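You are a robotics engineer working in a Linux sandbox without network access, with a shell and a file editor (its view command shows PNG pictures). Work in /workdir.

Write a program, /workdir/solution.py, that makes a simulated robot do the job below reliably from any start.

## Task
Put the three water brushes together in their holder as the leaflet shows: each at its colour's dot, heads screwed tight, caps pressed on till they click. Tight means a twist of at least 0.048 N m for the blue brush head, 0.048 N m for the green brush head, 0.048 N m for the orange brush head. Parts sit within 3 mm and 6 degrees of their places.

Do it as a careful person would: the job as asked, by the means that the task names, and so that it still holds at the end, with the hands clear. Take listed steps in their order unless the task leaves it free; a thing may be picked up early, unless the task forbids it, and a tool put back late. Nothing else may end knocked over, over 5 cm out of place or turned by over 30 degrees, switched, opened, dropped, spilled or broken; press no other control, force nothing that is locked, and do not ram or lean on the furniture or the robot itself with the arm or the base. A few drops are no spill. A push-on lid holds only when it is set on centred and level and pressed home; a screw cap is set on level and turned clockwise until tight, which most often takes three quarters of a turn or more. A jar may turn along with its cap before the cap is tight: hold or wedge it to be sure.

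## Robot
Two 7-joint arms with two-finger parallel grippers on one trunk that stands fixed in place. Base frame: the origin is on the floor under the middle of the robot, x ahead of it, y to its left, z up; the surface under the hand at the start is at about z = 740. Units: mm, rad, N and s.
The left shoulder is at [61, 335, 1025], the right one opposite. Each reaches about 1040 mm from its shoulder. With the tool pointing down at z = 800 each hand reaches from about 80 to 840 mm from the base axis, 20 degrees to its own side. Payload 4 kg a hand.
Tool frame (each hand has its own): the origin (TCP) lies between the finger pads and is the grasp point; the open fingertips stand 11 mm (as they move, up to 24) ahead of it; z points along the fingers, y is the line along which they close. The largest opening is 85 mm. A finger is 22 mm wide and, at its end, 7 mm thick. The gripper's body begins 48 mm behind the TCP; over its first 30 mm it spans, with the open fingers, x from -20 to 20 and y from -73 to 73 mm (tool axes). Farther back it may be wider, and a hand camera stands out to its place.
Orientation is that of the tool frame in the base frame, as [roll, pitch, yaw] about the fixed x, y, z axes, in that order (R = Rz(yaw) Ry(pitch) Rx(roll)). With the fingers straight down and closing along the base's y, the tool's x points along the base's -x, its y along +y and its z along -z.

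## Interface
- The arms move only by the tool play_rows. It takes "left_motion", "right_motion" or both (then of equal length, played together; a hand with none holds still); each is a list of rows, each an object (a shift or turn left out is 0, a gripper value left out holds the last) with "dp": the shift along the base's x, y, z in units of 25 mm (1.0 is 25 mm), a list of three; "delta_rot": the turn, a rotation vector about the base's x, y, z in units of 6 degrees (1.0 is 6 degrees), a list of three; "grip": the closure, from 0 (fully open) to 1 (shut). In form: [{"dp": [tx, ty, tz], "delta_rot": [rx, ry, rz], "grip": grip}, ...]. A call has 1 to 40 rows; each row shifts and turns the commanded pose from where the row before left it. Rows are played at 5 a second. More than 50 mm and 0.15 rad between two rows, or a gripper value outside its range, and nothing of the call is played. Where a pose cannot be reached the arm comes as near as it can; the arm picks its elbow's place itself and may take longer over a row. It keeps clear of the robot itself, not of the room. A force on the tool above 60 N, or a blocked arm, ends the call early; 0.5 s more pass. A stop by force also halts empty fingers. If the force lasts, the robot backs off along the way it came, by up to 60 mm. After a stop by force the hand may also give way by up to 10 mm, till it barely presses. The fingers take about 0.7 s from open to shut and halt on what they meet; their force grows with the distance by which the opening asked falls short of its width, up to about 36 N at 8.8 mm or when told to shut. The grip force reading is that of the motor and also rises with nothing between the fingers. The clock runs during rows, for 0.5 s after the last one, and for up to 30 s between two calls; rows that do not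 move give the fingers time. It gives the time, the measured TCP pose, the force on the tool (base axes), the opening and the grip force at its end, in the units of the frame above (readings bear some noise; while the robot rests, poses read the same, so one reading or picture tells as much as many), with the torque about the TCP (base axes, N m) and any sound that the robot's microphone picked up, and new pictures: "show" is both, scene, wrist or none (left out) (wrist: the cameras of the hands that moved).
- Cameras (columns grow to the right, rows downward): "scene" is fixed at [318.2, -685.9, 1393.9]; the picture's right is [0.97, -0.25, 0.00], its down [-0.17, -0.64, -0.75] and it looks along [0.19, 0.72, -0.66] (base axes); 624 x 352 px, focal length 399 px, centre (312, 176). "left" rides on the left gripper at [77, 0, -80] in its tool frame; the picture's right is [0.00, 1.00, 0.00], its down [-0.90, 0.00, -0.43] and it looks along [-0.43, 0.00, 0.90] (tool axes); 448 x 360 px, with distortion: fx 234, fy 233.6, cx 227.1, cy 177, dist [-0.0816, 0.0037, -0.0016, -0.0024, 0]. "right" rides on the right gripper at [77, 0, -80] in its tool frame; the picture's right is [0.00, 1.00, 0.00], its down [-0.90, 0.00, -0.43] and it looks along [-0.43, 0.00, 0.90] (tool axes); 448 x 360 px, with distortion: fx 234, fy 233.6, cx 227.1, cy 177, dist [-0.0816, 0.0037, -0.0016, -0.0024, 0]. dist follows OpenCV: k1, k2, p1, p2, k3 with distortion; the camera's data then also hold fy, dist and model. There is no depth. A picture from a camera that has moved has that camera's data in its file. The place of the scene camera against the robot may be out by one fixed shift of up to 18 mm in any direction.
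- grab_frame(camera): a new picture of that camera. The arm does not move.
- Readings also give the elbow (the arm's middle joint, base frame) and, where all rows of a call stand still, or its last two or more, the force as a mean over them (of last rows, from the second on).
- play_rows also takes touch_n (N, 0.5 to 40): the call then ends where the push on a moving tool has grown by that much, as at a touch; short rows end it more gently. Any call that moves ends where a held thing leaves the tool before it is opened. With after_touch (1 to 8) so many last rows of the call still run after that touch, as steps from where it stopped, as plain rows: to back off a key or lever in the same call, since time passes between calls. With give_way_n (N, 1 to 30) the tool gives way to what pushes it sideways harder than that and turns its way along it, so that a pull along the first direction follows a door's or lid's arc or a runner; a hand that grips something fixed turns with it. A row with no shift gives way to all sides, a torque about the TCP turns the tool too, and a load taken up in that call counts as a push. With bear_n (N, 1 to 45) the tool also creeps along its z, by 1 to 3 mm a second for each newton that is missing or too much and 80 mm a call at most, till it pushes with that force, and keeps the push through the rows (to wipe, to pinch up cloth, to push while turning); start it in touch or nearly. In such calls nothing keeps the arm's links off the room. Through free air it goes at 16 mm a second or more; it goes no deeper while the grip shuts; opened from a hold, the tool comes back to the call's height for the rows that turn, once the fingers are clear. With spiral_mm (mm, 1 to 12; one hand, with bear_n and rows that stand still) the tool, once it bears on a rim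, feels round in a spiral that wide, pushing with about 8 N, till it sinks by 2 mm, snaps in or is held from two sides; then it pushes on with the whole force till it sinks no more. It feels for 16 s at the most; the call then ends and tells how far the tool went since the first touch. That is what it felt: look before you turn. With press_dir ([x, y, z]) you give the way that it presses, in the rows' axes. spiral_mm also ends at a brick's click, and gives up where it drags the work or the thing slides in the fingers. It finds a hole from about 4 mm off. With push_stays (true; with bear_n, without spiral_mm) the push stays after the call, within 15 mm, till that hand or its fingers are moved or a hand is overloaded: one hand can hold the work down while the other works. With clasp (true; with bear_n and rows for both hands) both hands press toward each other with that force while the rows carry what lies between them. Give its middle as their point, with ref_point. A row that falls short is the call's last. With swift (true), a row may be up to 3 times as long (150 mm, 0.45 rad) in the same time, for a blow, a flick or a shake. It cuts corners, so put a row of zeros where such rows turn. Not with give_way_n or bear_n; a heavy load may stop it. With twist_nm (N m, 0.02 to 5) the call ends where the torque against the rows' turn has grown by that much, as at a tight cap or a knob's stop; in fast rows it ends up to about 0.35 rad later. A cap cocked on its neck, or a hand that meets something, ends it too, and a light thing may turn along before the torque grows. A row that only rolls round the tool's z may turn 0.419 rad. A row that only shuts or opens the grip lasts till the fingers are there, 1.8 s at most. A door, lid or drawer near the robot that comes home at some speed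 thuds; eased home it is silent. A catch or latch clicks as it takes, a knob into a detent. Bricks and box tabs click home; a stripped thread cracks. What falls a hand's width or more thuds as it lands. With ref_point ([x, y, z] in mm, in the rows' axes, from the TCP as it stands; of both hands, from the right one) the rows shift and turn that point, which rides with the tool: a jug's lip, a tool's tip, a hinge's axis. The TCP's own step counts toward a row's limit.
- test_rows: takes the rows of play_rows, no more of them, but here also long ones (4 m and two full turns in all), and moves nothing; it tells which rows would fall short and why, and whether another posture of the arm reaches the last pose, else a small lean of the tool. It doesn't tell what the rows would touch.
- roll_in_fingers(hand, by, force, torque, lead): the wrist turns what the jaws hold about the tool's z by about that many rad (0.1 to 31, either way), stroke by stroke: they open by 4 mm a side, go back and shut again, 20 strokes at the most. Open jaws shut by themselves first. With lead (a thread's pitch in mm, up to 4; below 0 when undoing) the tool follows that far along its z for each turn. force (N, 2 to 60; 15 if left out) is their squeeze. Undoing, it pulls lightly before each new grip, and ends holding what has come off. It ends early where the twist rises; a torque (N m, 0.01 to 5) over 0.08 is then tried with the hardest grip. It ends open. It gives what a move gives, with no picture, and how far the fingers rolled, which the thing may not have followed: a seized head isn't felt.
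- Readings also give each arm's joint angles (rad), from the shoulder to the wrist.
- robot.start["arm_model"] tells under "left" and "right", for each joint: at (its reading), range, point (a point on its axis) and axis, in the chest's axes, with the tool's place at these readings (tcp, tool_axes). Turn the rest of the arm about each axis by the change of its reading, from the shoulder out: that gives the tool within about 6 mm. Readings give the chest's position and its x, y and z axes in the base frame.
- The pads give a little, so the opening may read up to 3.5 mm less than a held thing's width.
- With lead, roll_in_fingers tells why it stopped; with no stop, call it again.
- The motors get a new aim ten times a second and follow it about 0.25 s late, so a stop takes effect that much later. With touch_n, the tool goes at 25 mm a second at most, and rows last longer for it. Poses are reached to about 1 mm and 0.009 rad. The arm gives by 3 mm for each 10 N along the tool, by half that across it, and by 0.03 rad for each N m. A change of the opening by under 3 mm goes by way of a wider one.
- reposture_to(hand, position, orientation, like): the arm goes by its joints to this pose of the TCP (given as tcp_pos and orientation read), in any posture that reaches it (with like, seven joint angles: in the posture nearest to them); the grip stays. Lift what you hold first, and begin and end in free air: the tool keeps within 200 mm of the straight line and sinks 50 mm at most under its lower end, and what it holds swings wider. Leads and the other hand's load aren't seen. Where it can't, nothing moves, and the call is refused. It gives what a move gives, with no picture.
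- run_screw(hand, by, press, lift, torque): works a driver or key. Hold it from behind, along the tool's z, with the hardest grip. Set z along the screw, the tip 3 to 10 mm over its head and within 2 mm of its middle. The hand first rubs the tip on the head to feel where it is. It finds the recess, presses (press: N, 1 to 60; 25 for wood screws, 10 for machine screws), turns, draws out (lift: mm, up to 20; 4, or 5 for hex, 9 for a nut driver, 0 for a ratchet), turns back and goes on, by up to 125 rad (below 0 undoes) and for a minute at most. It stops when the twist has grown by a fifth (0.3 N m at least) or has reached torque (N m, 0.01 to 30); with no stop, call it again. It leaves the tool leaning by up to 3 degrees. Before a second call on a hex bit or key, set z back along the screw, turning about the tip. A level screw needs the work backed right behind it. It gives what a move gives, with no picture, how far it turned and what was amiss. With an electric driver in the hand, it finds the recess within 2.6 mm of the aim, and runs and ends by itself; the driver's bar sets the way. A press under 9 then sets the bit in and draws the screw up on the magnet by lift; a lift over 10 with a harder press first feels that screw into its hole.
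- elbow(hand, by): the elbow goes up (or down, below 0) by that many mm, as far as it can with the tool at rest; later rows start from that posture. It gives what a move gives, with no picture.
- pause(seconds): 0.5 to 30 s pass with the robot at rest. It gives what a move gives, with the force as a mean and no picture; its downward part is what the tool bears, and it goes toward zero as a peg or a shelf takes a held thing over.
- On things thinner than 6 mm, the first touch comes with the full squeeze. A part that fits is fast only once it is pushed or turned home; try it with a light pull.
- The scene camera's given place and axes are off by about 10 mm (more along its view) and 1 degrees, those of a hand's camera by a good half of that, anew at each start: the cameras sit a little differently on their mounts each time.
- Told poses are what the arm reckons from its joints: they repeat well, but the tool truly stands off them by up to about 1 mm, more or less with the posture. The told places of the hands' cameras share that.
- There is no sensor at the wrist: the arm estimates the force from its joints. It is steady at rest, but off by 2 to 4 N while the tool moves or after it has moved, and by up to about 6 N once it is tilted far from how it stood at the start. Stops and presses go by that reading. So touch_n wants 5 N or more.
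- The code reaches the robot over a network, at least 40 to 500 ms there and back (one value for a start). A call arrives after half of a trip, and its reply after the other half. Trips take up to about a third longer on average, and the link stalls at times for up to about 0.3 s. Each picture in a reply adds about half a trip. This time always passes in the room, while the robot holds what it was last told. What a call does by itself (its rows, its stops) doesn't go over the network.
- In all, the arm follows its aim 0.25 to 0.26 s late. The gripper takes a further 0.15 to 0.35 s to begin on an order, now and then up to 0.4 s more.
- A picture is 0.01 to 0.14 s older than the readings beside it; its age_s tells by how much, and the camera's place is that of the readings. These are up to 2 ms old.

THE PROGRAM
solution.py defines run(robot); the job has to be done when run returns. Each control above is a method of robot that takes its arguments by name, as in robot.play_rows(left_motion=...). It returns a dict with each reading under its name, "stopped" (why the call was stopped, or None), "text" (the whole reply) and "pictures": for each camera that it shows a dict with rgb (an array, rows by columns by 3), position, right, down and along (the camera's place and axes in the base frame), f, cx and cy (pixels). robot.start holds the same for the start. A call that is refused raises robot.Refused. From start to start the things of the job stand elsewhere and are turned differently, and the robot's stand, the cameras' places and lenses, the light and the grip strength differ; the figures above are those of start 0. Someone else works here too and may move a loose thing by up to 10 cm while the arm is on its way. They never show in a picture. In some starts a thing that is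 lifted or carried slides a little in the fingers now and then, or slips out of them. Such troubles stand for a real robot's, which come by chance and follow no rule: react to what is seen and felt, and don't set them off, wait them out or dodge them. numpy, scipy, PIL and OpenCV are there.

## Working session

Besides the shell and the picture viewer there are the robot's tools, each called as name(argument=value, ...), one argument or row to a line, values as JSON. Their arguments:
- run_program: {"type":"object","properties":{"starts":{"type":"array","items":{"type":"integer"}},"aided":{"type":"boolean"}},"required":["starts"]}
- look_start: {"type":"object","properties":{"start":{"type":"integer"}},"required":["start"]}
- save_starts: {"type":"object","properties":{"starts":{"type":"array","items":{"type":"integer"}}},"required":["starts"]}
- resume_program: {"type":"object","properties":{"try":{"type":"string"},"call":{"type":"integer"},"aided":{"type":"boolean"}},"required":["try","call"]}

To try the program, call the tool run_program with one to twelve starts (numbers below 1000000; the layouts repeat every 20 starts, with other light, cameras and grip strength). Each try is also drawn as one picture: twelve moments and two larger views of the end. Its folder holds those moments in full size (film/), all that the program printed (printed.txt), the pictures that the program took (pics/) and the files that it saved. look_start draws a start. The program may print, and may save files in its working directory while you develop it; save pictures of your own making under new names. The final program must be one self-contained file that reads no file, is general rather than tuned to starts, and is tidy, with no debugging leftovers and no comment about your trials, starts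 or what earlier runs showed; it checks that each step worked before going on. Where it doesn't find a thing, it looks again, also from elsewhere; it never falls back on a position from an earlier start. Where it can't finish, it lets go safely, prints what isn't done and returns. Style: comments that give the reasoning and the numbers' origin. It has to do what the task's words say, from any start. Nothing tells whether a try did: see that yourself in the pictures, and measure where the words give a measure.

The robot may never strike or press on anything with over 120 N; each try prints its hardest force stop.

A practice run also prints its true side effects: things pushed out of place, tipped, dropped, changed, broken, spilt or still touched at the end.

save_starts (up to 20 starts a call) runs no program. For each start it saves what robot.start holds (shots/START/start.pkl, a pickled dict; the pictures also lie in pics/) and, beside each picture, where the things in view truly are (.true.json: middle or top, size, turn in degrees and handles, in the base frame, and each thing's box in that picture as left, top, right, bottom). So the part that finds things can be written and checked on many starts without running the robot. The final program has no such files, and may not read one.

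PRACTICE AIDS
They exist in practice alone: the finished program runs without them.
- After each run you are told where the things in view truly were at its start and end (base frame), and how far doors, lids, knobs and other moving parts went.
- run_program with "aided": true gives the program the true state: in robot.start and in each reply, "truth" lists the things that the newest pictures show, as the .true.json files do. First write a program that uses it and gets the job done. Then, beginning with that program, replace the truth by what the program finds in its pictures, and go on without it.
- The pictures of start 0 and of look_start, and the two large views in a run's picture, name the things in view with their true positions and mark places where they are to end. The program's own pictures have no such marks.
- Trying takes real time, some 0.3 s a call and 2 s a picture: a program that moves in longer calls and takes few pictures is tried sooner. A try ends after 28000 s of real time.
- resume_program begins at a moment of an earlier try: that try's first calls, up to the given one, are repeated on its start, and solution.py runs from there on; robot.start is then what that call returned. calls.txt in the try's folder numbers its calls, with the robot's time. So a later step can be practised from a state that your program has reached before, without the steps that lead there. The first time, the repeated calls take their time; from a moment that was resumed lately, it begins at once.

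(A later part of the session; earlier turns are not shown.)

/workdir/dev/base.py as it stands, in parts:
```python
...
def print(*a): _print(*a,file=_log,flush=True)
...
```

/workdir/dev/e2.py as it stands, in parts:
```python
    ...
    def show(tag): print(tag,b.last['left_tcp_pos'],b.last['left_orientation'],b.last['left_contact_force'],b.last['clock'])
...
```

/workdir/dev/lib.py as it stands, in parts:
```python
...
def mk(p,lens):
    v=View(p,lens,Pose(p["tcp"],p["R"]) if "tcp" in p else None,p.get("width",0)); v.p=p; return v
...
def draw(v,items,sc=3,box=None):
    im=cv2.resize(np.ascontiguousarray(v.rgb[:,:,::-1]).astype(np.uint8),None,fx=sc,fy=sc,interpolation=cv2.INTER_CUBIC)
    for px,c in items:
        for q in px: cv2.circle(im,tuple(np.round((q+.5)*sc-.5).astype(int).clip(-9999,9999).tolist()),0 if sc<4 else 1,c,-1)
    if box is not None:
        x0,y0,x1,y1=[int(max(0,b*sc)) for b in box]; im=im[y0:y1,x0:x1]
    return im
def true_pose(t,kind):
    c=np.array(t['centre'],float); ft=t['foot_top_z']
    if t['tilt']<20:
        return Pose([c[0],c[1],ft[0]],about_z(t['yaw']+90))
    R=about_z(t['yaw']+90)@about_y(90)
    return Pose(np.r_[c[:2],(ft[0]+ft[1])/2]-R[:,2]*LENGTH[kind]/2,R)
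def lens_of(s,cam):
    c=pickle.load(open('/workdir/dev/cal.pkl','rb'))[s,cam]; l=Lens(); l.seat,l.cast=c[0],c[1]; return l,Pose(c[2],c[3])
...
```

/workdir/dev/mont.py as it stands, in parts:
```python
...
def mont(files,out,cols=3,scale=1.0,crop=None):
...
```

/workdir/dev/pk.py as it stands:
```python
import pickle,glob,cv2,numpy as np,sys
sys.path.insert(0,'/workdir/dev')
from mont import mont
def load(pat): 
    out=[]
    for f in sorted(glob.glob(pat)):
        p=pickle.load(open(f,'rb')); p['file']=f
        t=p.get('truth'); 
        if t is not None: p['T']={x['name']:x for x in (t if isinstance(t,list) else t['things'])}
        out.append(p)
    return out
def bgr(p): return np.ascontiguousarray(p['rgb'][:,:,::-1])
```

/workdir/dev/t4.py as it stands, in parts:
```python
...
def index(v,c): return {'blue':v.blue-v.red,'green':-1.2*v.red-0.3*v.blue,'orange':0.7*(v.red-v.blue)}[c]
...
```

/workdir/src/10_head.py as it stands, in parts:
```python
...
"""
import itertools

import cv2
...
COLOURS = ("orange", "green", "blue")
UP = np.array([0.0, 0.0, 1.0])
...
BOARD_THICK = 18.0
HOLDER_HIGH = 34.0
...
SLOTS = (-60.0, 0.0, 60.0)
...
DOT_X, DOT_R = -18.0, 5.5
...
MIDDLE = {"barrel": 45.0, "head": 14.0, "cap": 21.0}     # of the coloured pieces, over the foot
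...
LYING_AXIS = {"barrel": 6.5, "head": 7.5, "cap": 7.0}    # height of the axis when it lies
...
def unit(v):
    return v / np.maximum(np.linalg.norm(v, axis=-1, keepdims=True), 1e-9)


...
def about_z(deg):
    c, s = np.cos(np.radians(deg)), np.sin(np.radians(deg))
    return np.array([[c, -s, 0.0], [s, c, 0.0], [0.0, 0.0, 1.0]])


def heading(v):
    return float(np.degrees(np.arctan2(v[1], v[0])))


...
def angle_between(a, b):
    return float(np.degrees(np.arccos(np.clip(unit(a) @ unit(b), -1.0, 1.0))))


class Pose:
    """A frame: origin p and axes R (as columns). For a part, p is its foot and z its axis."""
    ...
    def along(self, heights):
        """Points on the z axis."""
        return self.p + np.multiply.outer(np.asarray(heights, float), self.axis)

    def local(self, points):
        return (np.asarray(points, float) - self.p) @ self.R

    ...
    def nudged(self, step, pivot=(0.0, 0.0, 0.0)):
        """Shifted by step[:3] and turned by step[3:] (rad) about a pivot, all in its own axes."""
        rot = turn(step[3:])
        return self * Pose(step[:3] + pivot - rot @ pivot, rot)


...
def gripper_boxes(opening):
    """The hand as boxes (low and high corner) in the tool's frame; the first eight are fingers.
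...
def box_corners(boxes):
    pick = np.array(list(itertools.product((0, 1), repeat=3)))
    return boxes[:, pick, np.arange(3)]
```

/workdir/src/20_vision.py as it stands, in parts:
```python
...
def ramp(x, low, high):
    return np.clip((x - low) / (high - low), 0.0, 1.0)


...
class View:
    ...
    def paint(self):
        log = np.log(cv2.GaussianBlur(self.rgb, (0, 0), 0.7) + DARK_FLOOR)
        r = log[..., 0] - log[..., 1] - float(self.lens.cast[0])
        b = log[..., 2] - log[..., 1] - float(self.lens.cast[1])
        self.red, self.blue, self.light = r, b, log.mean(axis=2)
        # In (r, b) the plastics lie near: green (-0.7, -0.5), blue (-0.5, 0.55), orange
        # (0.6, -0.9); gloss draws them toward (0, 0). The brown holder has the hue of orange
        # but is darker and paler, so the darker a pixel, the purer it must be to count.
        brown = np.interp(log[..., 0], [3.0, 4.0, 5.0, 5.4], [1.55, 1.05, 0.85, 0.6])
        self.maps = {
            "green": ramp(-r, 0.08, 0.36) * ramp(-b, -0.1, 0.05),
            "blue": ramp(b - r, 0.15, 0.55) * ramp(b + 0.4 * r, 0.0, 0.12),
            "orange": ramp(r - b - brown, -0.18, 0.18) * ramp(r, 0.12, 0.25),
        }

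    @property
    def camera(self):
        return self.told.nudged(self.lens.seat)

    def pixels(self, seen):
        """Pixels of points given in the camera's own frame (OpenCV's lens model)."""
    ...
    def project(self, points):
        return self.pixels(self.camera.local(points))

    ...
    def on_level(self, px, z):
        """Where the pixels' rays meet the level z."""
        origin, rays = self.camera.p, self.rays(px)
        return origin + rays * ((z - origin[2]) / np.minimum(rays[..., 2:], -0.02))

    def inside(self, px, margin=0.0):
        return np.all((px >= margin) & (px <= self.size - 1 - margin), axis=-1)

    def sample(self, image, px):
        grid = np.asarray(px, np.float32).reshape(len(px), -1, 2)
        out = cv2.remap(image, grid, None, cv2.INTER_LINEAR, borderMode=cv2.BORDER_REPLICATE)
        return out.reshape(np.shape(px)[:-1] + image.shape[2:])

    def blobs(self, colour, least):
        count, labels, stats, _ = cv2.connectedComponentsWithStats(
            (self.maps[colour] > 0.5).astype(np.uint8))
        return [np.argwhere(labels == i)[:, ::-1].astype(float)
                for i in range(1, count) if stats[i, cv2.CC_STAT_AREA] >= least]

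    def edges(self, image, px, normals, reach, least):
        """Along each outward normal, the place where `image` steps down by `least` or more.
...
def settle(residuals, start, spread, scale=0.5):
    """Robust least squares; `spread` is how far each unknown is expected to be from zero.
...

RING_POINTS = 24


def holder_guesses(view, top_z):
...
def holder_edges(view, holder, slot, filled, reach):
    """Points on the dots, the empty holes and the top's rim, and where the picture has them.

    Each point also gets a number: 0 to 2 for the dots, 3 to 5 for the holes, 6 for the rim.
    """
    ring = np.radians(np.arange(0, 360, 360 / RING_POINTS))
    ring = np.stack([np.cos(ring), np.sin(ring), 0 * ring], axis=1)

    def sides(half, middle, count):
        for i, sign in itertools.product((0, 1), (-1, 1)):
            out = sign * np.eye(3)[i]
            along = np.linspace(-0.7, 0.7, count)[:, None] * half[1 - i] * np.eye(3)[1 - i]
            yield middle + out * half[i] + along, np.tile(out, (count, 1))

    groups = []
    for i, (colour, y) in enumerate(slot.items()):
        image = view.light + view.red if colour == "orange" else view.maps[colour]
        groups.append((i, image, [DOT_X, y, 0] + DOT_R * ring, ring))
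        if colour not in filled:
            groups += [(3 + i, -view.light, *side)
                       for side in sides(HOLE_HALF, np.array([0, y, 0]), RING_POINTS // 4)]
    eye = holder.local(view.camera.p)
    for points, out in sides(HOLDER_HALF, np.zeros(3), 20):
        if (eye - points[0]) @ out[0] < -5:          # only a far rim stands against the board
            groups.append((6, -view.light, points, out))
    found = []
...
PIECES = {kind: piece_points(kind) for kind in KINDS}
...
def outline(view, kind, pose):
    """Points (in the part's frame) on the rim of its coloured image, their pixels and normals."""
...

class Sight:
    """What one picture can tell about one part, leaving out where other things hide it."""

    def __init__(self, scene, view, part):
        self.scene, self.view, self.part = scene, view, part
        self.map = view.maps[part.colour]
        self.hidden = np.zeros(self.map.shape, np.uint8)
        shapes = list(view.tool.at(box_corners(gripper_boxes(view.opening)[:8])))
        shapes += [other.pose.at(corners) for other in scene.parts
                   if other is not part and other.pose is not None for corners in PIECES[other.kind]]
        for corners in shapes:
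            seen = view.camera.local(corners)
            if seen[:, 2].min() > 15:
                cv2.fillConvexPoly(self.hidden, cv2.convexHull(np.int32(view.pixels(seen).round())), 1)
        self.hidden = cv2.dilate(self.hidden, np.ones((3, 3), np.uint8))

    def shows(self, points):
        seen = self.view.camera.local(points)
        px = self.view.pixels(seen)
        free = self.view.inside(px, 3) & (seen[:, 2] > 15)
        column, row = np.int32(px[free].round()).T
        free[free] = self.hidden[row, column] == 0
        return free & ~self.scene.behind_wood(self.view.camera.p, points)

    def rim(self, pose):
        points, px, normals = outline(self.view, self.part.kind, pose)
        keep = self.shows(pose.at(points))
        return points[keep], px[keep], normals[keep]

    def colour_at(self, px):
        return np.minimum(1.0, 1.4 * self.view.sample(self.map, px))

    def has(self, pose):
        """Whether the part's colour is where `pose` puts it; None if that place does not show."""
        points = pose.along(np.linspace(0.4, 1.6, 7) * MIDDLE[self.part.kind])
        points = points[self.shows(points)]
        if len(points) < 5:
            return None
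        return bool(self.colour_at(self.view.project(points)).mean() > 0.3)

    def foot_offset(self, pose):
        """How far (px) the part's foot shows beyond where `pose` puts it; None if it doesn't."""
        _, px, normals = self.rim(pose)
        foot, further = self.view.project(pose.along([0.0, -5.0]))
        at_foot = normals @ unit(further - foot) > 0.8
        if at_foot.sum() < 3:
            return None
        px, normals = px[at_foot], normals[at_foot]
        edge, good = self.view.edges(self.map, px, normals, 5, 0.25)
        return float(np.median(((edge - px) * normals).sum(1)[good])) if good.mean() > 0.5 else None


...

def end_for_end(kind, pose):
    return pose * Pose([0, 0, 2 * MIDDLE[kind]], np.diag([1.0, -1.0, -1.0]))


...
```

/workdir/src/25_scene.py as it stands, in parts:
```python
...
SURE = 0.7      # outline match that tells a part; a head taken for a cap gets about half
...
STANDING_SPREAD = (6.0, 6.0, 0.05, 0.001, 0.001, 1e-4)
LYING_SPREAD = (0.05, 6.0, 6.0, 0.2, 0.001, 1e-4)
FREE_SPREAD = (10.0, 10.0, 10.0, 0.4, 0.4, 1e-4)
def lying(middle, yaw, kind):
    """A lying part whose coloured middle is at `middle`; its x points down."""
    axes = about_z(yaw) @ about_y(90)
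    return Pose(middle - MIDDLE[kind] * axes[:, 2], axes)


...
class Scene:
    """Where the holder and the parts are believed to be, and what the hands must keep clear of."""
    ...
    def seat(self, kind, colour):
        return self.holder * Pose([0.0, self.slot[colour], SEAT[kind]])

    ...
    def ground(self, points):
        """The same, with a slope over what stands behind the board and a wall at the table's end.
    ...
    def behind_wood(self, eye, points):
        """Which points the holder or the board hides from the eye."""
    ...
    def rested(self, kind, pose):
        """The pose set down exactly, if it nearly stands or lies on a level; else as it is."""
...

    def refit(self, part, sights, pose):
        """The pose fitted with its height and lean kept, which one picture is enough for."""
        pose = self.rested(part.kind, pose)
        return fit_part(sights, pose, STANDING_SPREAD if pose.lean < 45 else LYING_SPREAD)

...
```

```bash
cd /workdir && cat dev/base.py dev/e6.py dev/e5.py dev/t2.py dev/mont.py; ls runs/008_start13 | head -80
```

```text
import numpy as np, cv2, pickle
from scipy.spatial.transform import Rotation as Rot

def rv(v): return Rot.from_rotvec(np.asarray(v,float)).as_matrix()
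def RZ(d): return rv([0,0,np.radians(d)])
def RY(d): return rv([0,np.radians(d),0])
def RX(d): return rv([np.radians(d),0,0])
DOWN=np.diag([-1.,1.,-1.])
STD=('clock','left_','right_','chest','left joints allow','right joints allow')
_log=open('log.txt','w')
_print=print
np.set_printoptions(suppress=True)
def print(*a): _print(*a,file=_log,flush=True)
class Bot:
    def __init__(s,robot):
        s.r=robot; s.last=robot.start; s.n=0
        s.cmd={h:s.pose(h) for h in('left','right')}
    def pose(s,h):
        return np.array(s.last[h+'_tcp_pos'],float), Rot.from_euler('xyz',s.last[h+'_orientation']).as_matrix()
    def rows(s,h,p,R=None,step=40,astep=0.14,grip=None,n=None):
        p0,R0=s.cmd[h]
        if R is None: R=R0
        d=np.asarray(p,float)-p0; w=Rot.from_matrix(R@R0.T).as_rotvec()
        if n is None: n=max(1,int(np.ceil(max(np.linalg.norm(d)/step,np.linalg.norm(w)/astep))))
        row={'dp':list(d/n/25),'delta_rot':list(w/n/np.radians(6))}
        if grip is not None: row['grip']=grip
        return [dict(row) for _ in range(n)]
    def took(s,h,r,tag='',sync=False):
        s.last=r
        ex=[l for l in r['text'].split('\n') if not l.startswith(STD)]
        q,Q=s.pose(h); p,R=s.cmd[h]
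        ae=np.degrees(Rot.from_matrix(Q@R.T).as_rotvec())
        print(tag,h,np.round(p,1),'->',q,'ae',np.round(ae,1),'F',r[h+'_contact_force'],'T',r[h+'_ft_torque'],'w',r[h+'_grip_width'],r[h+'_grasp_force'],'t',r['clock'],*(['\n    !!']+ex if ex else []))
        if sync or r['stopped'] or 'out of reach' in r['text']: s.cmd[h]=s.pose(h)
        return r
    def play(s,h,rows,tag='play',**k):
        p,R=s.cmd[h]
        for w in rows:
            p=p+25*np.array(w.get('dp',[0,0,0])); R=rv(np.radians(6)*np.array(w.get('delta_rot',[0,0,0])))@R
        s.cmd[h]=(p,R)
        return s.took(h,s.r.play_rows(**{h+'_motion':rows},**k),tag,sync='bear_n' in k or 'give_way_n' in k)
    def go(s,h,p,R=None,step=40,astep=0.14,grip=None,tail=0,**k):
        return s.play(h,s.rows(h,p,R,step,astep,grip)+[{}]*tail,'go',**k)
    def fine(s,h,p,tol=0.35):
        for i in range(5):
            e=np.asarray(p)-s.pose(h)[0]
            if np.linalg.norm(e[:2])<tol: break
            s.go(h,s.cmd[h][0]+e*0.7,tail=1)
    def grip(s,h,g): return s.play(h,[{'grip':g}],'grip')
    def pic(s,c,name=None):
        r=s.r.grab_frame(camera=c); p=r['pictures'][c]
        s.n+=1
        p={k:v for k,v in p.items()}; p['cam']=c; p['name']=name
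        if c!='scene': p['tcp'],p['R']=s.pose(c); p['width']=s.last[c+'_grip_width']
        p['truth']=r.get('truth')
        pickle.dump(p,open('p%03d_%s.pkl'%(s.n,name or c),'wb'))
        if 'truth' in r: s.T=truth(r)
        return p
    def tell(s,name,cam='scene'):
        s.pic(cam); t=s.T.get(name)
        print('   TRUE',name,t and (t['centre'],t['yaw'],t['tilt'],t['foot_top_z']))
        return t
def truth(r): return {t['name']:t for t in r['truth']} if isinstance(r['truth'],list) else {t['name']:t for t in r['truth']['things']}
def ori(psi,a=0): return RZ(psi)@RY(a)@DOWN
def run(robot):
    b=Bot(robot); T=truth(robot.start); b.T=T
    H=np.array(T['brush holder']['centre'])+[0,0,17]
    st={'left':[0.,0.],'right':[0.,0.]}
    def go(h,p,psi=None,a=0,grip=None,tail=0,step=45,**k):
        p0,R0=b.cmd[h]; ps0,a0=st[h]
        if psi is None: psi=ps0
        p=np.array(p,float)
        n=int(max(1,np.ceil(max(np.linalg.norm(p-p0)/step,np.hypot(psi-ps0,a-a0)/8))))
        rows=[]; R=R0
        for i in range(1,n+1):
            Rn=ori(ps0+(psi-ps0)*i/n,a0+(a-a0)*i/n)
            w=Rot.from_matrix(Rn@R.T).as_rotvec(); w*=min(1,0.149/max(1e-9,np.linalg.norm(w))); R=rv(w)@R
            rows.append({'dp':list((p-p0)/n/25),'delta_rot':list(w/np.radians(6))})
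            if grip is not None: rows[-1]['grip']=grip
        st[h]=[psi,a]
        return b.play(h,rows+[{}]*tail,'go',**k)
    go('right',[420,-400,1020],-40)
    for h,sg in (('left',1),('right',-1)):
        for psi,a,d in ((0,0,110),(0,-30,70),(90,0,90),(150,-25,80),(180,0,110),(45,0,60)):
            R=ori(sg*psi,a)
            go(h,H-R@[5,0,d+10],sg*psi,a,tail=1); b.pic(h,'cal_'+h)
        for dx,dy in ((-40,200),(60,260),(-20,340)):
            go(h,H+[dx,sg*dy,170],sg*30,tail=1); b.pic(h,'sur_'+h)
        if h=='left': go(h,[420,420,1020],40)
    h='right'
    names=[c+' brush '+k for k in('head','cap') for c in('orange','green','blue')]
    for nm in names:
        t=T.get(nm)
        if t is None: continue
        c=np.array(t['centre']); go(h,[c[0],c[1],880],0,grip=0.6,tail=1); b.pic(h,'hover'); T.update(b.T); t=T[nm]
        if np.linalg.norm(np.array(t['centre'])-c)>1.5: print('MOVED',nm,c,t['centre'],t['tilt'])
        c=np.array(t['centre']); 
        if t['tilt']>10:
            for psi in (-30,-90,-150,-210,-270):
                go(h,c+[0,0,130],psi,-20); go(h,c-ori(psi,-20)@[0,0,60],psi,-20,tail=1); b.pic(h,'lying')
            go(h,c+[0,0,150],0)
            continue
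        z=t['foot_top_z'][0]+(31 if 'head' in nm else 42)
        go(h,[c[0],c[1],z+65],0,tail=1); b.pic(h,'near'); T.update(b.T); t=T[nm]
        if np.linalg.norm(np.array(t['centre'])-c)>1.5: print('MOVED2',nm,c,t['centre'],t['tilt']); continue
        go(h,[c[0],c[1],z],0,tail=1); r=b.grip(h,1)
        def inh(tag):
            b.pic(h,tag); t=b.T.get(nm); p,R=b.pose(h)
            print('INHAND',nm,tag,t and (np.round(np.array(t['centre'])-p,1),t['tilt'],t['yaw']),b.last[h+'_grip_width'])
        inh('held')
        go(h,[c[0],c[1],z+130]); go(h,H+[-60,-60,140],-20); go(h,[c[0],c[1],z+130],0); inh('back')
        if b.last[h+'_grip_width']>5: go(h,[c[0],c[1],z+15]); go(h,[c[0],c[1],z-5],step=3,touch_n=5)
        b.grip(h,0.6); go(h,[c[0],c[1],900])
def run(robot):
    b=Bot(robot); h='right'
    b.pic('scene'); T=dict(b.T)
    def both(col):
        b.pic(h); t=b.T.get(col+' brush head'); u=b.T.get(col+' brush barrel')
        if not(t and u): return
        print('   head',t['centre'],t['yaw'],t['tilt'],'barrel',u['centre'],u['yaw'],u['tilt'],'rel',(t['yaw']-u['yaw'])%360)
    def roll(by,force,tq):
        b.grip(h,0.87)
        r=robot.roll_in_fingers(hand=h,by=by,force=force,torque=tq,lead=2.0); b.took(h,r,'roll %g %g'%(force,tq),sync=True)
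    def home(z=980):
        p=b.cmd[h][0]; b.go(h,[p[0],p[1],z])
        j=b.last[h+'_joint angles'][6]
        a=Rot.from_matrix(DOWN@b.cmd[h][1].T).as_rotvec()[2]
        if j-a>3: a+=2*np.pi
        if j-a<-3: a-=2*np.pi
        b.play(h,[{'delta_rot':[0,0,a/16/np.radians(6)]}]*16)
        b.go(h,[p[0],p[1],z],DOWN)
    n=T['blue brush barrel']['centre']
    b.go(h,[n[0],n[1],885],DOWN,grip=0.65)
    roll(12,15,0.03); both('blue')
    roll(2,15,0.05); both('blue')
    roll(2,15,0.07); both('blue')
    home()
    n=T['green brush barrel']['centre']
    b.go(h,[n[0],n[1],980]);b.go(h,[n[0],n[1],884],tail=1)
    for tq in (0.08,0.1,0.13,0.17,0.22,0.3,0.45):
        roll(2,15,tq); both('green')
    home()
    for col,off in (('blue',0),('green',2.0)):
        c=np.array(T[col+' brush cap']['centre']); n=np.array(T[col+' brush barrel']['centre'])+[off,0,0]
        b.go(h,[c[0],c[1],980],DOWN,grip=0.55)
        b.go(h,[c[0],c[1],850]); b.go(h,[c[0],c[1],794],tail=1); b.fine(h,[c[0],c[1],794]); b.pic(h,'pre')
        b.grip(h,1.0); b.pic(h,'held')
        b.go(h,[c[0],c[1],960]); b.go(h,[n[0],n[1],960]); b.go(h,[n[0],n[1],950],tail=1); b.fine(h,[n[0],n[1],950]); b.pic(h,'over'); b.tell(col+' brush cap',h)
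        b.go(h,[n[0],n[1],905],step=3,touch_n=5); b.tell(col+' brush cap',h)
        for i in range(12):
            r=b.play(h,[{'dp':[0,0,-1.5/25]},{},{}])
            if 'click' in r['text'] or r[h+'_contact_force'][2]>30: break
        b.tell(col+' brush cap',h); both(col)
        b.play(h,[{'dp':[0,0,-1.5/25]},{},{}]); b.tell(col+' brush cap',h)
        b.pic(h,'on')
        if col=='green':
            for i in range(10): b.play(h,[{'dp':[0,0,1.5/25]},{},{}])
            b.tell(col+' brush cap',h); both(col)
            b.play(h,[{'dp':[0,0,-1.5/25]}]*10,touch_n=15)
        b.grip(h,0.65); home(); b.tell(col+' brush cap',h); both(col); b.pic(h,'after')
    b.go(h,[n[0]-60,n[1],930],RY(-35)@DOWN,grip=0); b.pic(h,'side')
exec(open('/workdir/dev/lib.py').read())
import json
for s in range(20):
    T={}
    for f in glob.glob(f'shots/{s}/pics/*.true.json'):
        t=json.load(open(f)); t=t if isinstance(t,list) else t['things']
        for x in t: T[x['name']]=x
    H=np.array(T['brush holder']['centre'])
    o=[]
    for k in('head','cap'):
        for c in COLOURS:
            t=T.get(f'{c} brush {k}')
            if t is None: o.append('?'); continue
            d=np.array(t['centre'])-H
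            o.append(f"{int(d[0])},{int(d[1])}"+('T' if t['foot_top_z'][0]<750 else '')+(f"L{t['yaw']}" if t['tilt']>5 else ''))
    print(s,H[:2],' '.join(o),'|',[ (n[:9],(np.array(t['centre'])-H).astype(int).tolist()[:2]) for n,t in T.items() if 'basket' in n or 'leaflet' in n], [n for n in T if not any(w in n for w in('brush','board','basket','shirt'))])
import sys,cv2,numpy as np,glob
def mont(files,out,cols=3,scale=1.0,crop=None):
    ims=[]
    for f in files:
        im=cv2.imread(f) if isinstance(f,str) else f.copy()
        if crop: im=im[crop[1]:crop[3],crop[0]:crop[2]]
        im=cv2.resize(im,None,fx=scale,fy=scale,interpolation=cv2.INTER_CUBIC)
        if isinstance(f,str): cv2.putText(im,f.split('/')[-1][:-4],(3,14),0,0.5,(0,0,255),1)
        ims.append(im)
    h=max(i.shape[0] for i in ims); w=max(i.shape[1] for i in ims)
    ims=[cv2.copyMakeBorder(i,0,h-i.shape[0],0,w-i.shape[1],0) for i in ims]
    while len(ims)%cols: ims.append(np.zeros_like(ims[0]))
    cv2.imwrite(out,np.vstack([np.hstack(ims[i:i+cols]) for i in range(0,len(ims),cols)]))
if __name__=='__main__':
    mont(sys.argv[4:],sys.argv[1],int(sys.argv[2]),float(sys.argv[3]))
calls.txt
film
film.png
log.txt
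p001_cal_left.pkl
p002_cal_left.pkl
p003_cal_left.pkl
p004_cal_left.pkl
p005_cal_left.pkl
p006_cal_left.pkl
p007_sur_left.pkl
p008_sur_left.pkl
p009_sur_left.pkl
p010_cal_right.pkl
p011_cal_right.pkl
p012_cal_right.pkl
p013_cal_right.pkl
p014_cal_right.pkl
p015_cal_right.pkl
p016_sur_right.pkl
p017_sur_right.pkl
p018_sur_right.pkl
p019_hover.pkl
p020_near.pkl
p021_held.pkl
p022_back.pkl
p023_hover.pkl
p024_near.pkl
p025_held.pkl
p026_back.pkl
p027_hover.pkl
p028_near.pkl
p029_held.pkl
p030_back.pkl
p031_hover.pkl
p032_near.pkl
p033_held.pkl
p034_back.pkl
p035_hover.pkl
p036_lying.pkl
p037_lying.pkl
p038_lying.pkl
p039_lying.pkl
p040_lying.pkl
p041_hover.pkl
p042_near.pkl
p043_held.pkl
p044_back.pkl
pics
printed.txt
solution.py
```

View /workdir/start0/pics/000_scene.png

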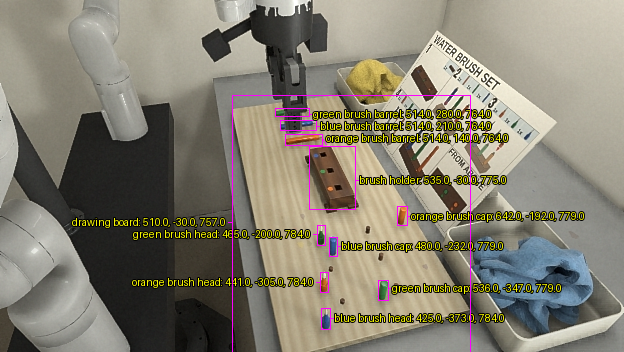

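```bash
cd /workdir && cat > /tmp/m.py <<'E'
exec(open('/workdir/dev/lib.py').read())
ps=load('runs/008_start13/p*.pkl')
sel=[ps[i] for i in (6,15,16,18,19,20,21,35,36)]
mont([bgr(p) for p in sel],'/tmp/a.png',3,1.0)
E
python3 /tmp/m.py
```

```text
(no output)
```

View /tmp/a.png

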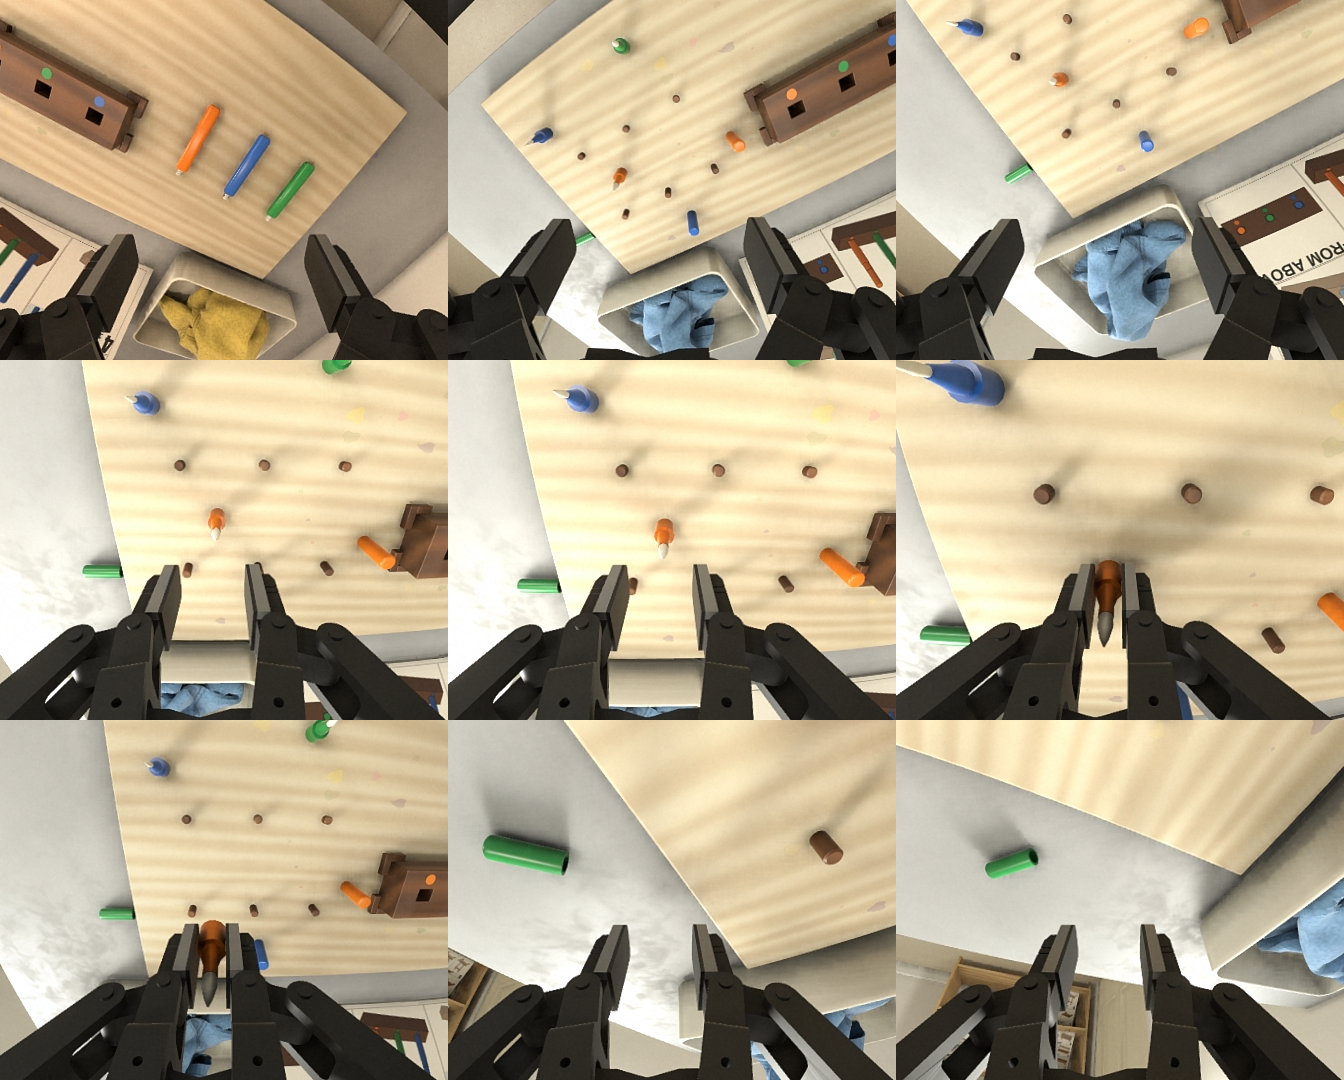

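```bash
cd /workdir && python3 - <<'E'
import re
s=open('src/20_vision.py').read()
s=s.replace('''            "orange": ramp(r - b - brown, -0.18, 0.18) * ramp(r, 0.12, 0.25),
        }
''','''            "orange": ramp(r - b - brown, -0.18, 0.18) * ramp(r, 0.12, 0.25),
        }
        # Where glare or a mirrored board pales a part, it is still tinted more than its ground.
        self.tints = {"green": -1.2 * r - 0.3 * b, "blue": b - r, "orange": 0.7 * (r - b)}
''')
a=s.index('class Sight:'); b=s.index('def end_for_end')
s=s[:a]+'''class Sight:
    """What one picture can tell about one part, leaving out where other things hide it."""

    def __init__(self, scene, view, part):
        self.scene, self.view, self.kind = scene, view, part.kind
        self.map, self.tint = view.maps[part.colour], view.tints[part.colour]
        self.hidden = np.zeros(self.map.shape, np.uint8)
        shapes = list(view.tool.at(box_corners(gripper_boxes(view.opening)[:8])))
        shapes += [other.pose.at(corners) for other in scene.parts
                   if other is not part and other.pose is not None for corners in PIECES[other.kind]]
        shapes.append(scene.holder.at([DOT_X, scene.slot[part.colour], 0.0] + (DOT_R + 1.0) * RING))
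        for corners in shapes:
            seen = view.camera.local(corners)
            if seen[:, 2].min() > 15:
                cv2.fillConvexPoly(self.hidden, cv2.convexHull(np.int32(view.pixels(seen).round())), 1)
        self.hidden = cv2.dilate(self.hidden, np.ones((3, 3), np.uint8))

    def taken_for(self, kind):
        other = copy.copy(self)
        other.kind = kind
        return other

    def shows(self, points):
        seen = self.view.camera.local(points)
        px = self.view.pixels(seen)
        free = self.view.inside(px, 3) & (seen[:, 2] > 15)
        column, row = np.int32(px[free].round()).T
        free[free] = self.hidden[row, column] == 0
        return free & ~self.scene.behind_wood(self.view.camera.p, points)

    def rim(self, pose):
        points, px, normals = outline(self.view, self.kind, pose)
        keep = self.shows(pose.at(points))
        return points[keep], px[keep], normals[keep]

    def has(self, pose):
        """Whether the part's colour is where `pose` puts it; None if that place does not show."""
        points = pose.along(np.linspace(0.4, 1.6, 7) * MIDDLE[self.kind])
        points = points[self.shows(points)]
        if len(points) < 5:
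            return None
        return bool(self.view.sample(self.map, self.view.project(points)).mean() > 0.2)

    def foot_offset(self, pose):
        """How far (px) the part's foot shows beyond where `pose` puts it; None if it doesn't."""
        _, px, normals = self.rim(pose)
        foot, further = self.view.project(pose.along([0.0, -5.0]))
        at_foot = normals @ unit(further - foot) > 0.8
        if at_foot.sum() < 3:
            return None
        px, normals = px[at_foot], normals[at_foot]
        edge, good = self.view.edges(self.map, px, normals, 5, 0.25)
        return float(np.median(((edge - px) * normals).sum(1)[good])) if good.mean() > 0.5 else None


def match(sights, pose, slack=0.0):
    """The share of the outline where the tint steps down and the part's colour ends.

    Ten points that count for nothing keep a glimpse from scoring as well as a full view.
    """
    total, count = 0.0, 10
    for sight in sights:
        _, px, normals = sight.rim(pose)
        if len(px):
            def at(image, out):
                return sight.view.sample(image, px + out * normals)
            step = at(sight.tint, -1.0 - slack) - at(sight.tint, 2.0 + slack)
            total += (ramp(step, 0.03, 0.15) * (1 - at(sight.map, 1.5 + slack))).sum()
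            count += len(px)
    return total / count


def fit_part(sights, pose, spread, reaches=(7, 3, 2)):
    """Refine a part's pose on its outline; `spread` is per shift and turn in its own frame.

    Blur and shading make a part look a little fatter or thinner, which is fitted along.
    """
    pivot = np.array([0, 0, MIDDLE[sights[0].kind]])
    x = np.zeros(7)
    for reach in reaches:
        evidence = []
        for sight in sights:
            points, px, normals = sight.rim(pose.nudged(x[:6], pivot))
            if len(points):
                edge, good = sight.view.edges(sight.map, px, normals, reach, 0.3)
                evidence.append((sight.view, points[good], normals[good], edge[good]))
        if sum(len(e[1]) for e in evidence) < 8:
            break

        def miss(x):
            moved = pose.nudged(x[:6], pivot)
            return np.concatenate([((view.project(moved.at(points)) - edge) * normals).sum(1) + x[6]
                                   for view, points, normals, edge in evidence])
        x = settle(miss, x, np.r_[spread, 0.3], scale=reach / 4)
    return pose.nudged(x[:6], pivot)


'''+s[b:]
s=s.replace('''RING_POINTS = 24
''','''RING_POINTS = 24
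RING = np.array([about_z(a)[:, 0] for a in np.arange(0, 360, 360 / RING_POINTS)])
''')
s=s.replace('''    ring = np.radians(np.arange(0, 360, 360 / RING_POINTS))
    ring = np.stack([np.cos(ring), np.sin(ring), 0 * ring], axis=1)

''','').replace("DOT_R * ring, ring","DOT_R * RING, RING")
open('src/20_vision.py','w').write(s)
s=open('src/10_head.py').read()
s=s.replace("import itertools\n","import copy\nimport itertools\n")
open('src/10_head.py','w').write(s)

s=open('src/25_scene.py').read()
a=s.index('    def refit(')
s=s[:a]+'''    def refit(self, sights, pose):
        """The pose fitted with its height and lean kept, which one picture is enough for."""
        pose = self.rested(sights[0].kind, pose)
        return fit_part(sights, pose, STANDING_SPREAD if pose.lean < 45 else LYING_SPREAD)

    def guesses(self, colour, sights):
        """Poses, standing or lying on each level, that would make a blob of the part's colour."""
        kind, top = sights[0].kind, self.holder.p[2]
        for sight in sights:
            view = sight.view
            for blob in view.blobs(colour, 30):
                blob = blob[sight.hidden[np.int32(blob[:, 1]), np.int32(blob[:, 0])] == 0]
                if len(blob) < 30:
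                    continue
                for level in (top - HOLDER_HIGH - BOARD_THICK, top - HOLDER_HIGH, top):
                    foot = view.on_level(blob[::2], level + MIDDLE[kind]).mean(axis=0) - MIDDLE[kind] * UP
                    spots = view.on_level(blob[::2], level + LYING_AXIS[kind])
                    middle = spots.mean(axis=0)
                    yaw = heading(np.linalg.eigh(np.cov(spots[:, :2].T))[1][:, 1])
                    if self.may_rest(foot, level):
                        yield Pose(foot, self.holder.R)
                    if self.may_rest(middle, level):
                        yield lying(middle, yaw, kind)
                        if kind == "head":
                            yield lying(middle, yaw + 180, kind)
        for place in COLOURS if kind == "barrel" else [colour]:
            yield self.seat(kind, place)

    def may_rest(self, point, level):
        """Whether that level is at hand there, on the part of the table that is not built over."""
        x, y, _ = self.holder.local(point)
        around = point + 4.0 * np.array([(1, 1, 0), (1, -1, 0), (-1, 1, 0), (-1, -1, 0)])
        return -230 < x < 205 and abs(y) < 650 and np.any(np.abs(self.level(around) - level) < 1)

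    def best_fits(self, sights, guesses):
        """The most promising of the guesses, fitted, each with its match; the best comes first."""
        fits, tried = [], []
        for guess in sorted(guesses, key=lambda pose: -match(sights, pose, slack=1.0)):
            if len(tried) < 5 and not any(
                    np.linalg.norm(guess.p - t.p) < 5 and angle_between(guess.axis, t.axis) < 15 for t in tried):
                tried.append(guess)
                fits.append(self.refit(sights, guess))
        return sorted(((pose, match(sights, pose)) for pose in fits), key=lambda fit: -fit[1])

    def rival_match(self, sights, pose):
        """How well a head would match in a cap's place, or a cap in a head's."""
        kind = sights[0].kind
        if kind == "barrel":
            return 0.0
        other = "cap" if kind == "head" else "head"
        middle = pose.along(MIDDLE[kind])
        guesses = [pose] if pose.lean < 45 else [lying(middle, heading(sign * pose.axis), other) for sign in (1, -1)]
        return self.best_fits([sight.taken_for(other) for sight in sights], guesses)[0][1]

    def search(self, part, views):
        """Look for a part anywhere in the pictures; gives its pose or None."""
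        sights = [Sight(self, view, part) for view in views]
        fits = self.best_fits(sights, self.guesses(part.colour, sights))
        if fits[0][1] < SURE and len(views) > 1:     # it may lean on something
            free = [fit_part(sights, pose, FREE_SPREAD, (12, 7, 3, 2)) for pose, _ in fits[:3]]
            fits = [(pose, match(sights, pose)) for pose in free if pose.p[2] > self.level(pose.p) - 4]
        for pose, score in sorted(fits, key=lambda fit: -fit[1]):
            if score >= SURE and score > self.rival_match(sights, pose):
                sense = {"barrel": neck_sign, "cap": mouth_sign}.get(part.kind)
                backward = pose.lean > 45 and sense and sense(sights, pose) < 0
                return end_for_end(part.kind, pose) if backward else pose
        return None
'''
open('src/25_scene.py','w').write(s)
E
cat > dev/t3.py <<'E'
exec(open('/workdir/dev/lib.py').read())
for s in (13,14,1,5,7,10,15,17):
    sc=Scene(); vs=[]
    for cam in('left','right'):
        lens,H=lens_of(s,cam); vs+=[mk(p,lens) for p in load(f'runs/008_start{s}/p*sur_{cam}.pkl')]
    sc.holder=H; sc.slot=dict(zip(COLOURS,SLOTS)); T={}
    for v in vs: T.update(v.p['T'])
    t0=time.time(); out=[]
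    for part in sc.parts:
        pose=sc.search(part,vs)
        t=T.get(f'{part.colour} brush {part.kind}')
        if pose is None: out.append(f'!!{part.name} none'); continue
        S=[Sight(sc,v,part) for v in vs]; m=match(S,pose); rv=sc.rival_match(S,pose)
        part.pose=pose
        if t is None: out.append(f'{part.name} unseen {m:.2f}'); continue
        P=true_pose(t,part.kind); e=np.linalg.norm(pose.p-P.p)
        out.append(f'{m:.2f}>{rv:.2f}/{e:.1f}'+('' if e<4 and m>SURE else f' !!{part.name} lean {pose.lean:.0f}'))
    print(s,*out,round(time.time()-t0,1))
E
python3 dev/t3.py
```

```text
13 0.94>0.00/1.3 0.95>0.00/1.2 0.96>0.00/1.3 0.85>0.52/1.7 0.71>0.46/2.2 0.88>0.53/1.3 0.91>0.79/2.4 0.84>0.67/42.4 !!green cap lean 90 0.90>0.80/2.2 6.8
14 0.96>0.00/1.3 0.96>0.00/1.1 0.96>0.00/1.3 0.82>0.51/0.9 !!green head none 0.88>0.57/1.9 0.92>0.80/1.9 0.89>0.76/1.4 0.90>0.72/1.1 6.5
1 0.96>0.00/2.8 0.95>0.00/2.4 0.96>0.00/2.6 !!orange head none !!green head none 0.87>0.66/1.3 0.91>0.77/1.4 0.91>0.82/1.3 0.89>0.66/1.3 6.2
5 0.96>0.00/0.5 0.96>0.00/0.7 0.96>0.00/0.7 0.81>0.56/1.0 0.85>0.51/1.0 0.87>0.56/0.8 0.91>0.80/1.1 0.86>0.65/0.5 0.88>0.79/0.9 6.5
7 0.94>0.00/1.8 0.95>0.00/1.7 0.96>0.00/1.7 0.74>0.65/1.9 0.81>0.61/2.0 0.75>0.55/2.1 0.91>0.78/2.2 0.89>0.56/2.1 0.90>0.79/2.1 7.9
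10 0.95>0.00/1.5 0.95>0.00/0.9 0.96>0.00/1.3 !!orange head none 0.71>0.47/0.8 !!blue head none 0.93>0.80/0.9 0.90>0.80/0.4 0.92>0.77/0.7 7.5
15 0.96>0.00/1.3 0.95>0.00/1.2 0.96>0.00/1.1 0.85>0.58/1.4 0.85>0.51/2.0 0.86>0.55/1.5 0.92>0.78/1.9 0.86>0.75/3.0 0.84>0.81/2.1 7.3
17 0.95>0.00/2.5 0.95>0.00/1.2 0.96>0.00/1.8 0.81>0.52/1.9 !!green head none 0.86>0.57/2.1 !!orange cap none 0.87>0.78/2.0 0.90>0.79/2.3 6.6
```

```bash
cd /workdir && cat > /tmp/m.py <<'E'
exec(open('/workdir/dev/lib.py').read())
ims=[]
for s,kind,col in ((14,'head','green'),(1,'head','orange'),(1,'head','green'),(10,'head','orange'),(10,'head','blue'),(17,'head','green'),(17,'cap','orange')):
    sc=Scene(); lens,H=lens_of(s,'right'); vs=[mk(p,lens) for p in load(f'runs/008_start{s}/p*sur_right.pkl')]
    sc.holder=H; sc.slot=dict(zip(COLOURS,SLOTS)); T={}
    for v in vs: T.update(v.p['T'])
    part=sc.part(kind,col); P=true_pose(T[f'{col} brush {kind}'],kind); S=[Sight(sc,v,part) for v in vs]
    Q=sc.refit(S,P); print(s,kind,col,match(S,Q),[round(match([x],Q),2) for x in S],[(f[0].p-P.p,round(f[1],2)) for f in sc.best_fits(S,sc.guesses(col,S))[:2]])
    for x in S:
        _,px,n=x.rim(Q); v=x.view
        c=v.project(Q.along(20))
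        if len(px)==0: ims.append(np.zeros((10,10,3),np.uint8)); continue
        g=ramp(v.sample(x.tint,px-n)-v.sample(x.tint,px+2*n),.03,.15); o=1-v.sample(x.map,px+1.5*n)
        ims.append(draw(v,[(px[(g>.5)&(o>.5)],(255,255,255)),(px[g<=.5],(0,0,255)),(px[o<=.5],(255,0,255))],4,np.r_[c-24,c+24]))
mont(ims,'/tmp/a.png',6,1.0)
E
python3 /tmp/m.py
```

```text
14 head green 0.71428573 [np.float32(0.71), 0.0, 0.0] [(array([ 119.09, -127.36,    0.31]), np.float32(0.76)), (array([ 118.96, -127.55,    0.31]), np.float32(0.76))]
1 head orange 0.6662195884820187 [np.float64(0.67), 0.0, 0.0] [(array([160.51,  18.78,  -1.24]), np.float64(0.77)), (array([ 0.22, -0.46, -1.24]), np.float64(0.67))]
1 head green 0.64285713 [np.float32(0.64), 0.0, 0.0] [(array([  57.12, -204.9 ,   -1.24]), np.float32(0.82)), (array([-0.05, -0.4 , -1.24]), np.float32(0.64))]
10 head orange 0.6555430628481482 [np.float64(0.66), 0.0, 0.0] [(array([210.21,  28.46,  -0.13]), np.float64(0.8)), (array([206.54,  22.6 ,   7.37]), np.float64(0.64))]
10 head blue 0.6875 [np.float32(0.69), 0.0, 0.0] [(array([127.85,  85.6 ,  -0.13]), np.float32(0.77)), (array([ 0.59, -0.08, -0.13]), np.float32(0.69))]
17 head green 0.6969617 [np.float32(0.7), 0.0, 0.0] [(array([ 174.51, -112.25,   -1.16]), np.float32(0.79)), (array([ 174.64, -112.13,   -1.16]), np.float32(0.78))]
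17 cap orange 0.7590273742350077 [np.float64(0.76), np.float64(0.68), np.float64(0.58)] [(array([ 1.72,  0.63, -1.15]), np.float64(0.76)), (array([ 0.93, -5.83,  5.84]), np.float64(0.64))]
```

View /tmp/a.png

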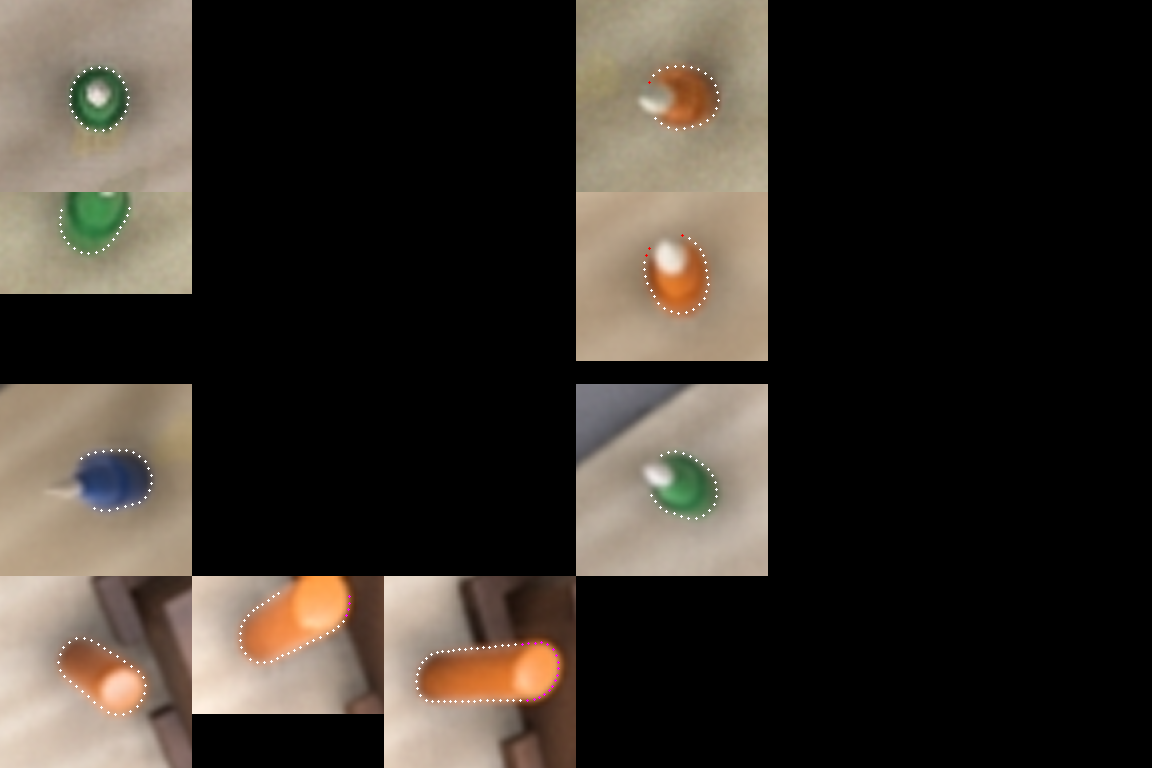

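```bash
cd /workdir && python3 - <<'E'
s=open('src/20_vision.py').read()
a=s.index('def match('); b=s.index('def fit_part')
s=s[:a]+'''def match(sights, pose, slack=0.0):
    """The share of the outline where the tint steps down and the part's colour ends.

    Five points that count for nothing keep a glimpse from scoring as well as a full view. Colour
    where a head has its white bristles, as on a cap, halves the score.
    """
    total, count = 0.0, 5
    for sight in sights:
        view, (_, px, normals) = sight.view, sight.rim(pose)
        if len(px):
            inner, outer = (view.sample(sight.tint, px + out * normals) for out in (-1 - slack, 2 + slack))
            beyond = view.sample(sight.map, px + (1.5 + slack) * normals)
            score = (ramp(inner - outer, 0.03, 0.15) * (1 - beyond)).sum()
            if sight.kind == "head":
                score *= 1 - 0.5 * view.sample(sight.map, view.project(pose.along([41.0, 43.0]))).min()
            total, count = total + score, count + len(px)
    return total / count


'''+s[b:]
open('src/20_vision.py','w').write(s)
E
python3 dev/t3.py
```

```text
13 0.96>0.00/1.3 0.97>0.00/1.2 0.98>0.00/1.3 0.92>0.55/1.7 0.81>0.52/1.5 0.93>0.55/1.3 0.94>0.42/2.4 0.88>0.70/42.4 !!green cap lean 90 0.94>0.43/2.2 4.7
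14 0.98>0.00/1.3 0.98>0.00/1.1 0.98>0.00/1.3 0.90>0.55/0.9 !!green head none 0.93>0.59/1.9 0.96>0.43/1.9 0.93>0.41/1.4 0.95>0.38/1.1 4.4
1 0.98>0.00/2.8 0.97>0.00/2.4 0.98>0.00/2.6 0.79>0.52/1.3 0.81>0.70/212.4 !!green head lean 12 0.93>0.69/1.3 0.95>0.48/1.4 0.79>0.58/210.9 !!green cap lean 0 0.94>0.37/1.3 4.5
5 0.98>0.00/0.5 0.98>0.00/0.7 0.98>0.00/0.7 0.88>0.59/1.0 0.92>0.54/1.0 0.93>0.59/0.8 0.95>0.51/1.1 0.91>0.36/0.5 0.93>0.43/0.9 4.6
7 0.96>0.00/1.8 0.97>0.00/1.7 0.98>0.00/1.7 0.82>0.72/1.9 0.89>0.65/2.0 0.73>0.61/2.1 0.95>0.53/2.2 0.94>0.30/2.1 0.95>0.48/2.1 5.3
10 0.97>0.00/1.5 0.97>0.00/0.9 0.98>0.00/1.3 0.74>0.54/0.3 0.83>0.52/0.8 0.81>0.54/0.6 0.96>0.46/0.9 0.95>0.43/0.4 0.96>0.42/0.7 4.6
15 0.98>0.00/1.3 0.97>0.00/1.2 0.98>0.00/1.1 0.90>0.61/1.4 0.92>0.53/2.0 0.92>0.58/1.5 0.96>0.41/1.9 0.90>0.40/3.0 0.88>0.44/2.1 4.5
17 0.97>0.00/2.5 0.96>0.00/1.2 0.98>0.00/1.8 0.88>0.55/1.9 0.82>0.52/1.8 0.92>0.59/2.1 0.79>0.54/2.2 0.92>0.43/2.0 0.95>0.46/2.3 4.3
```

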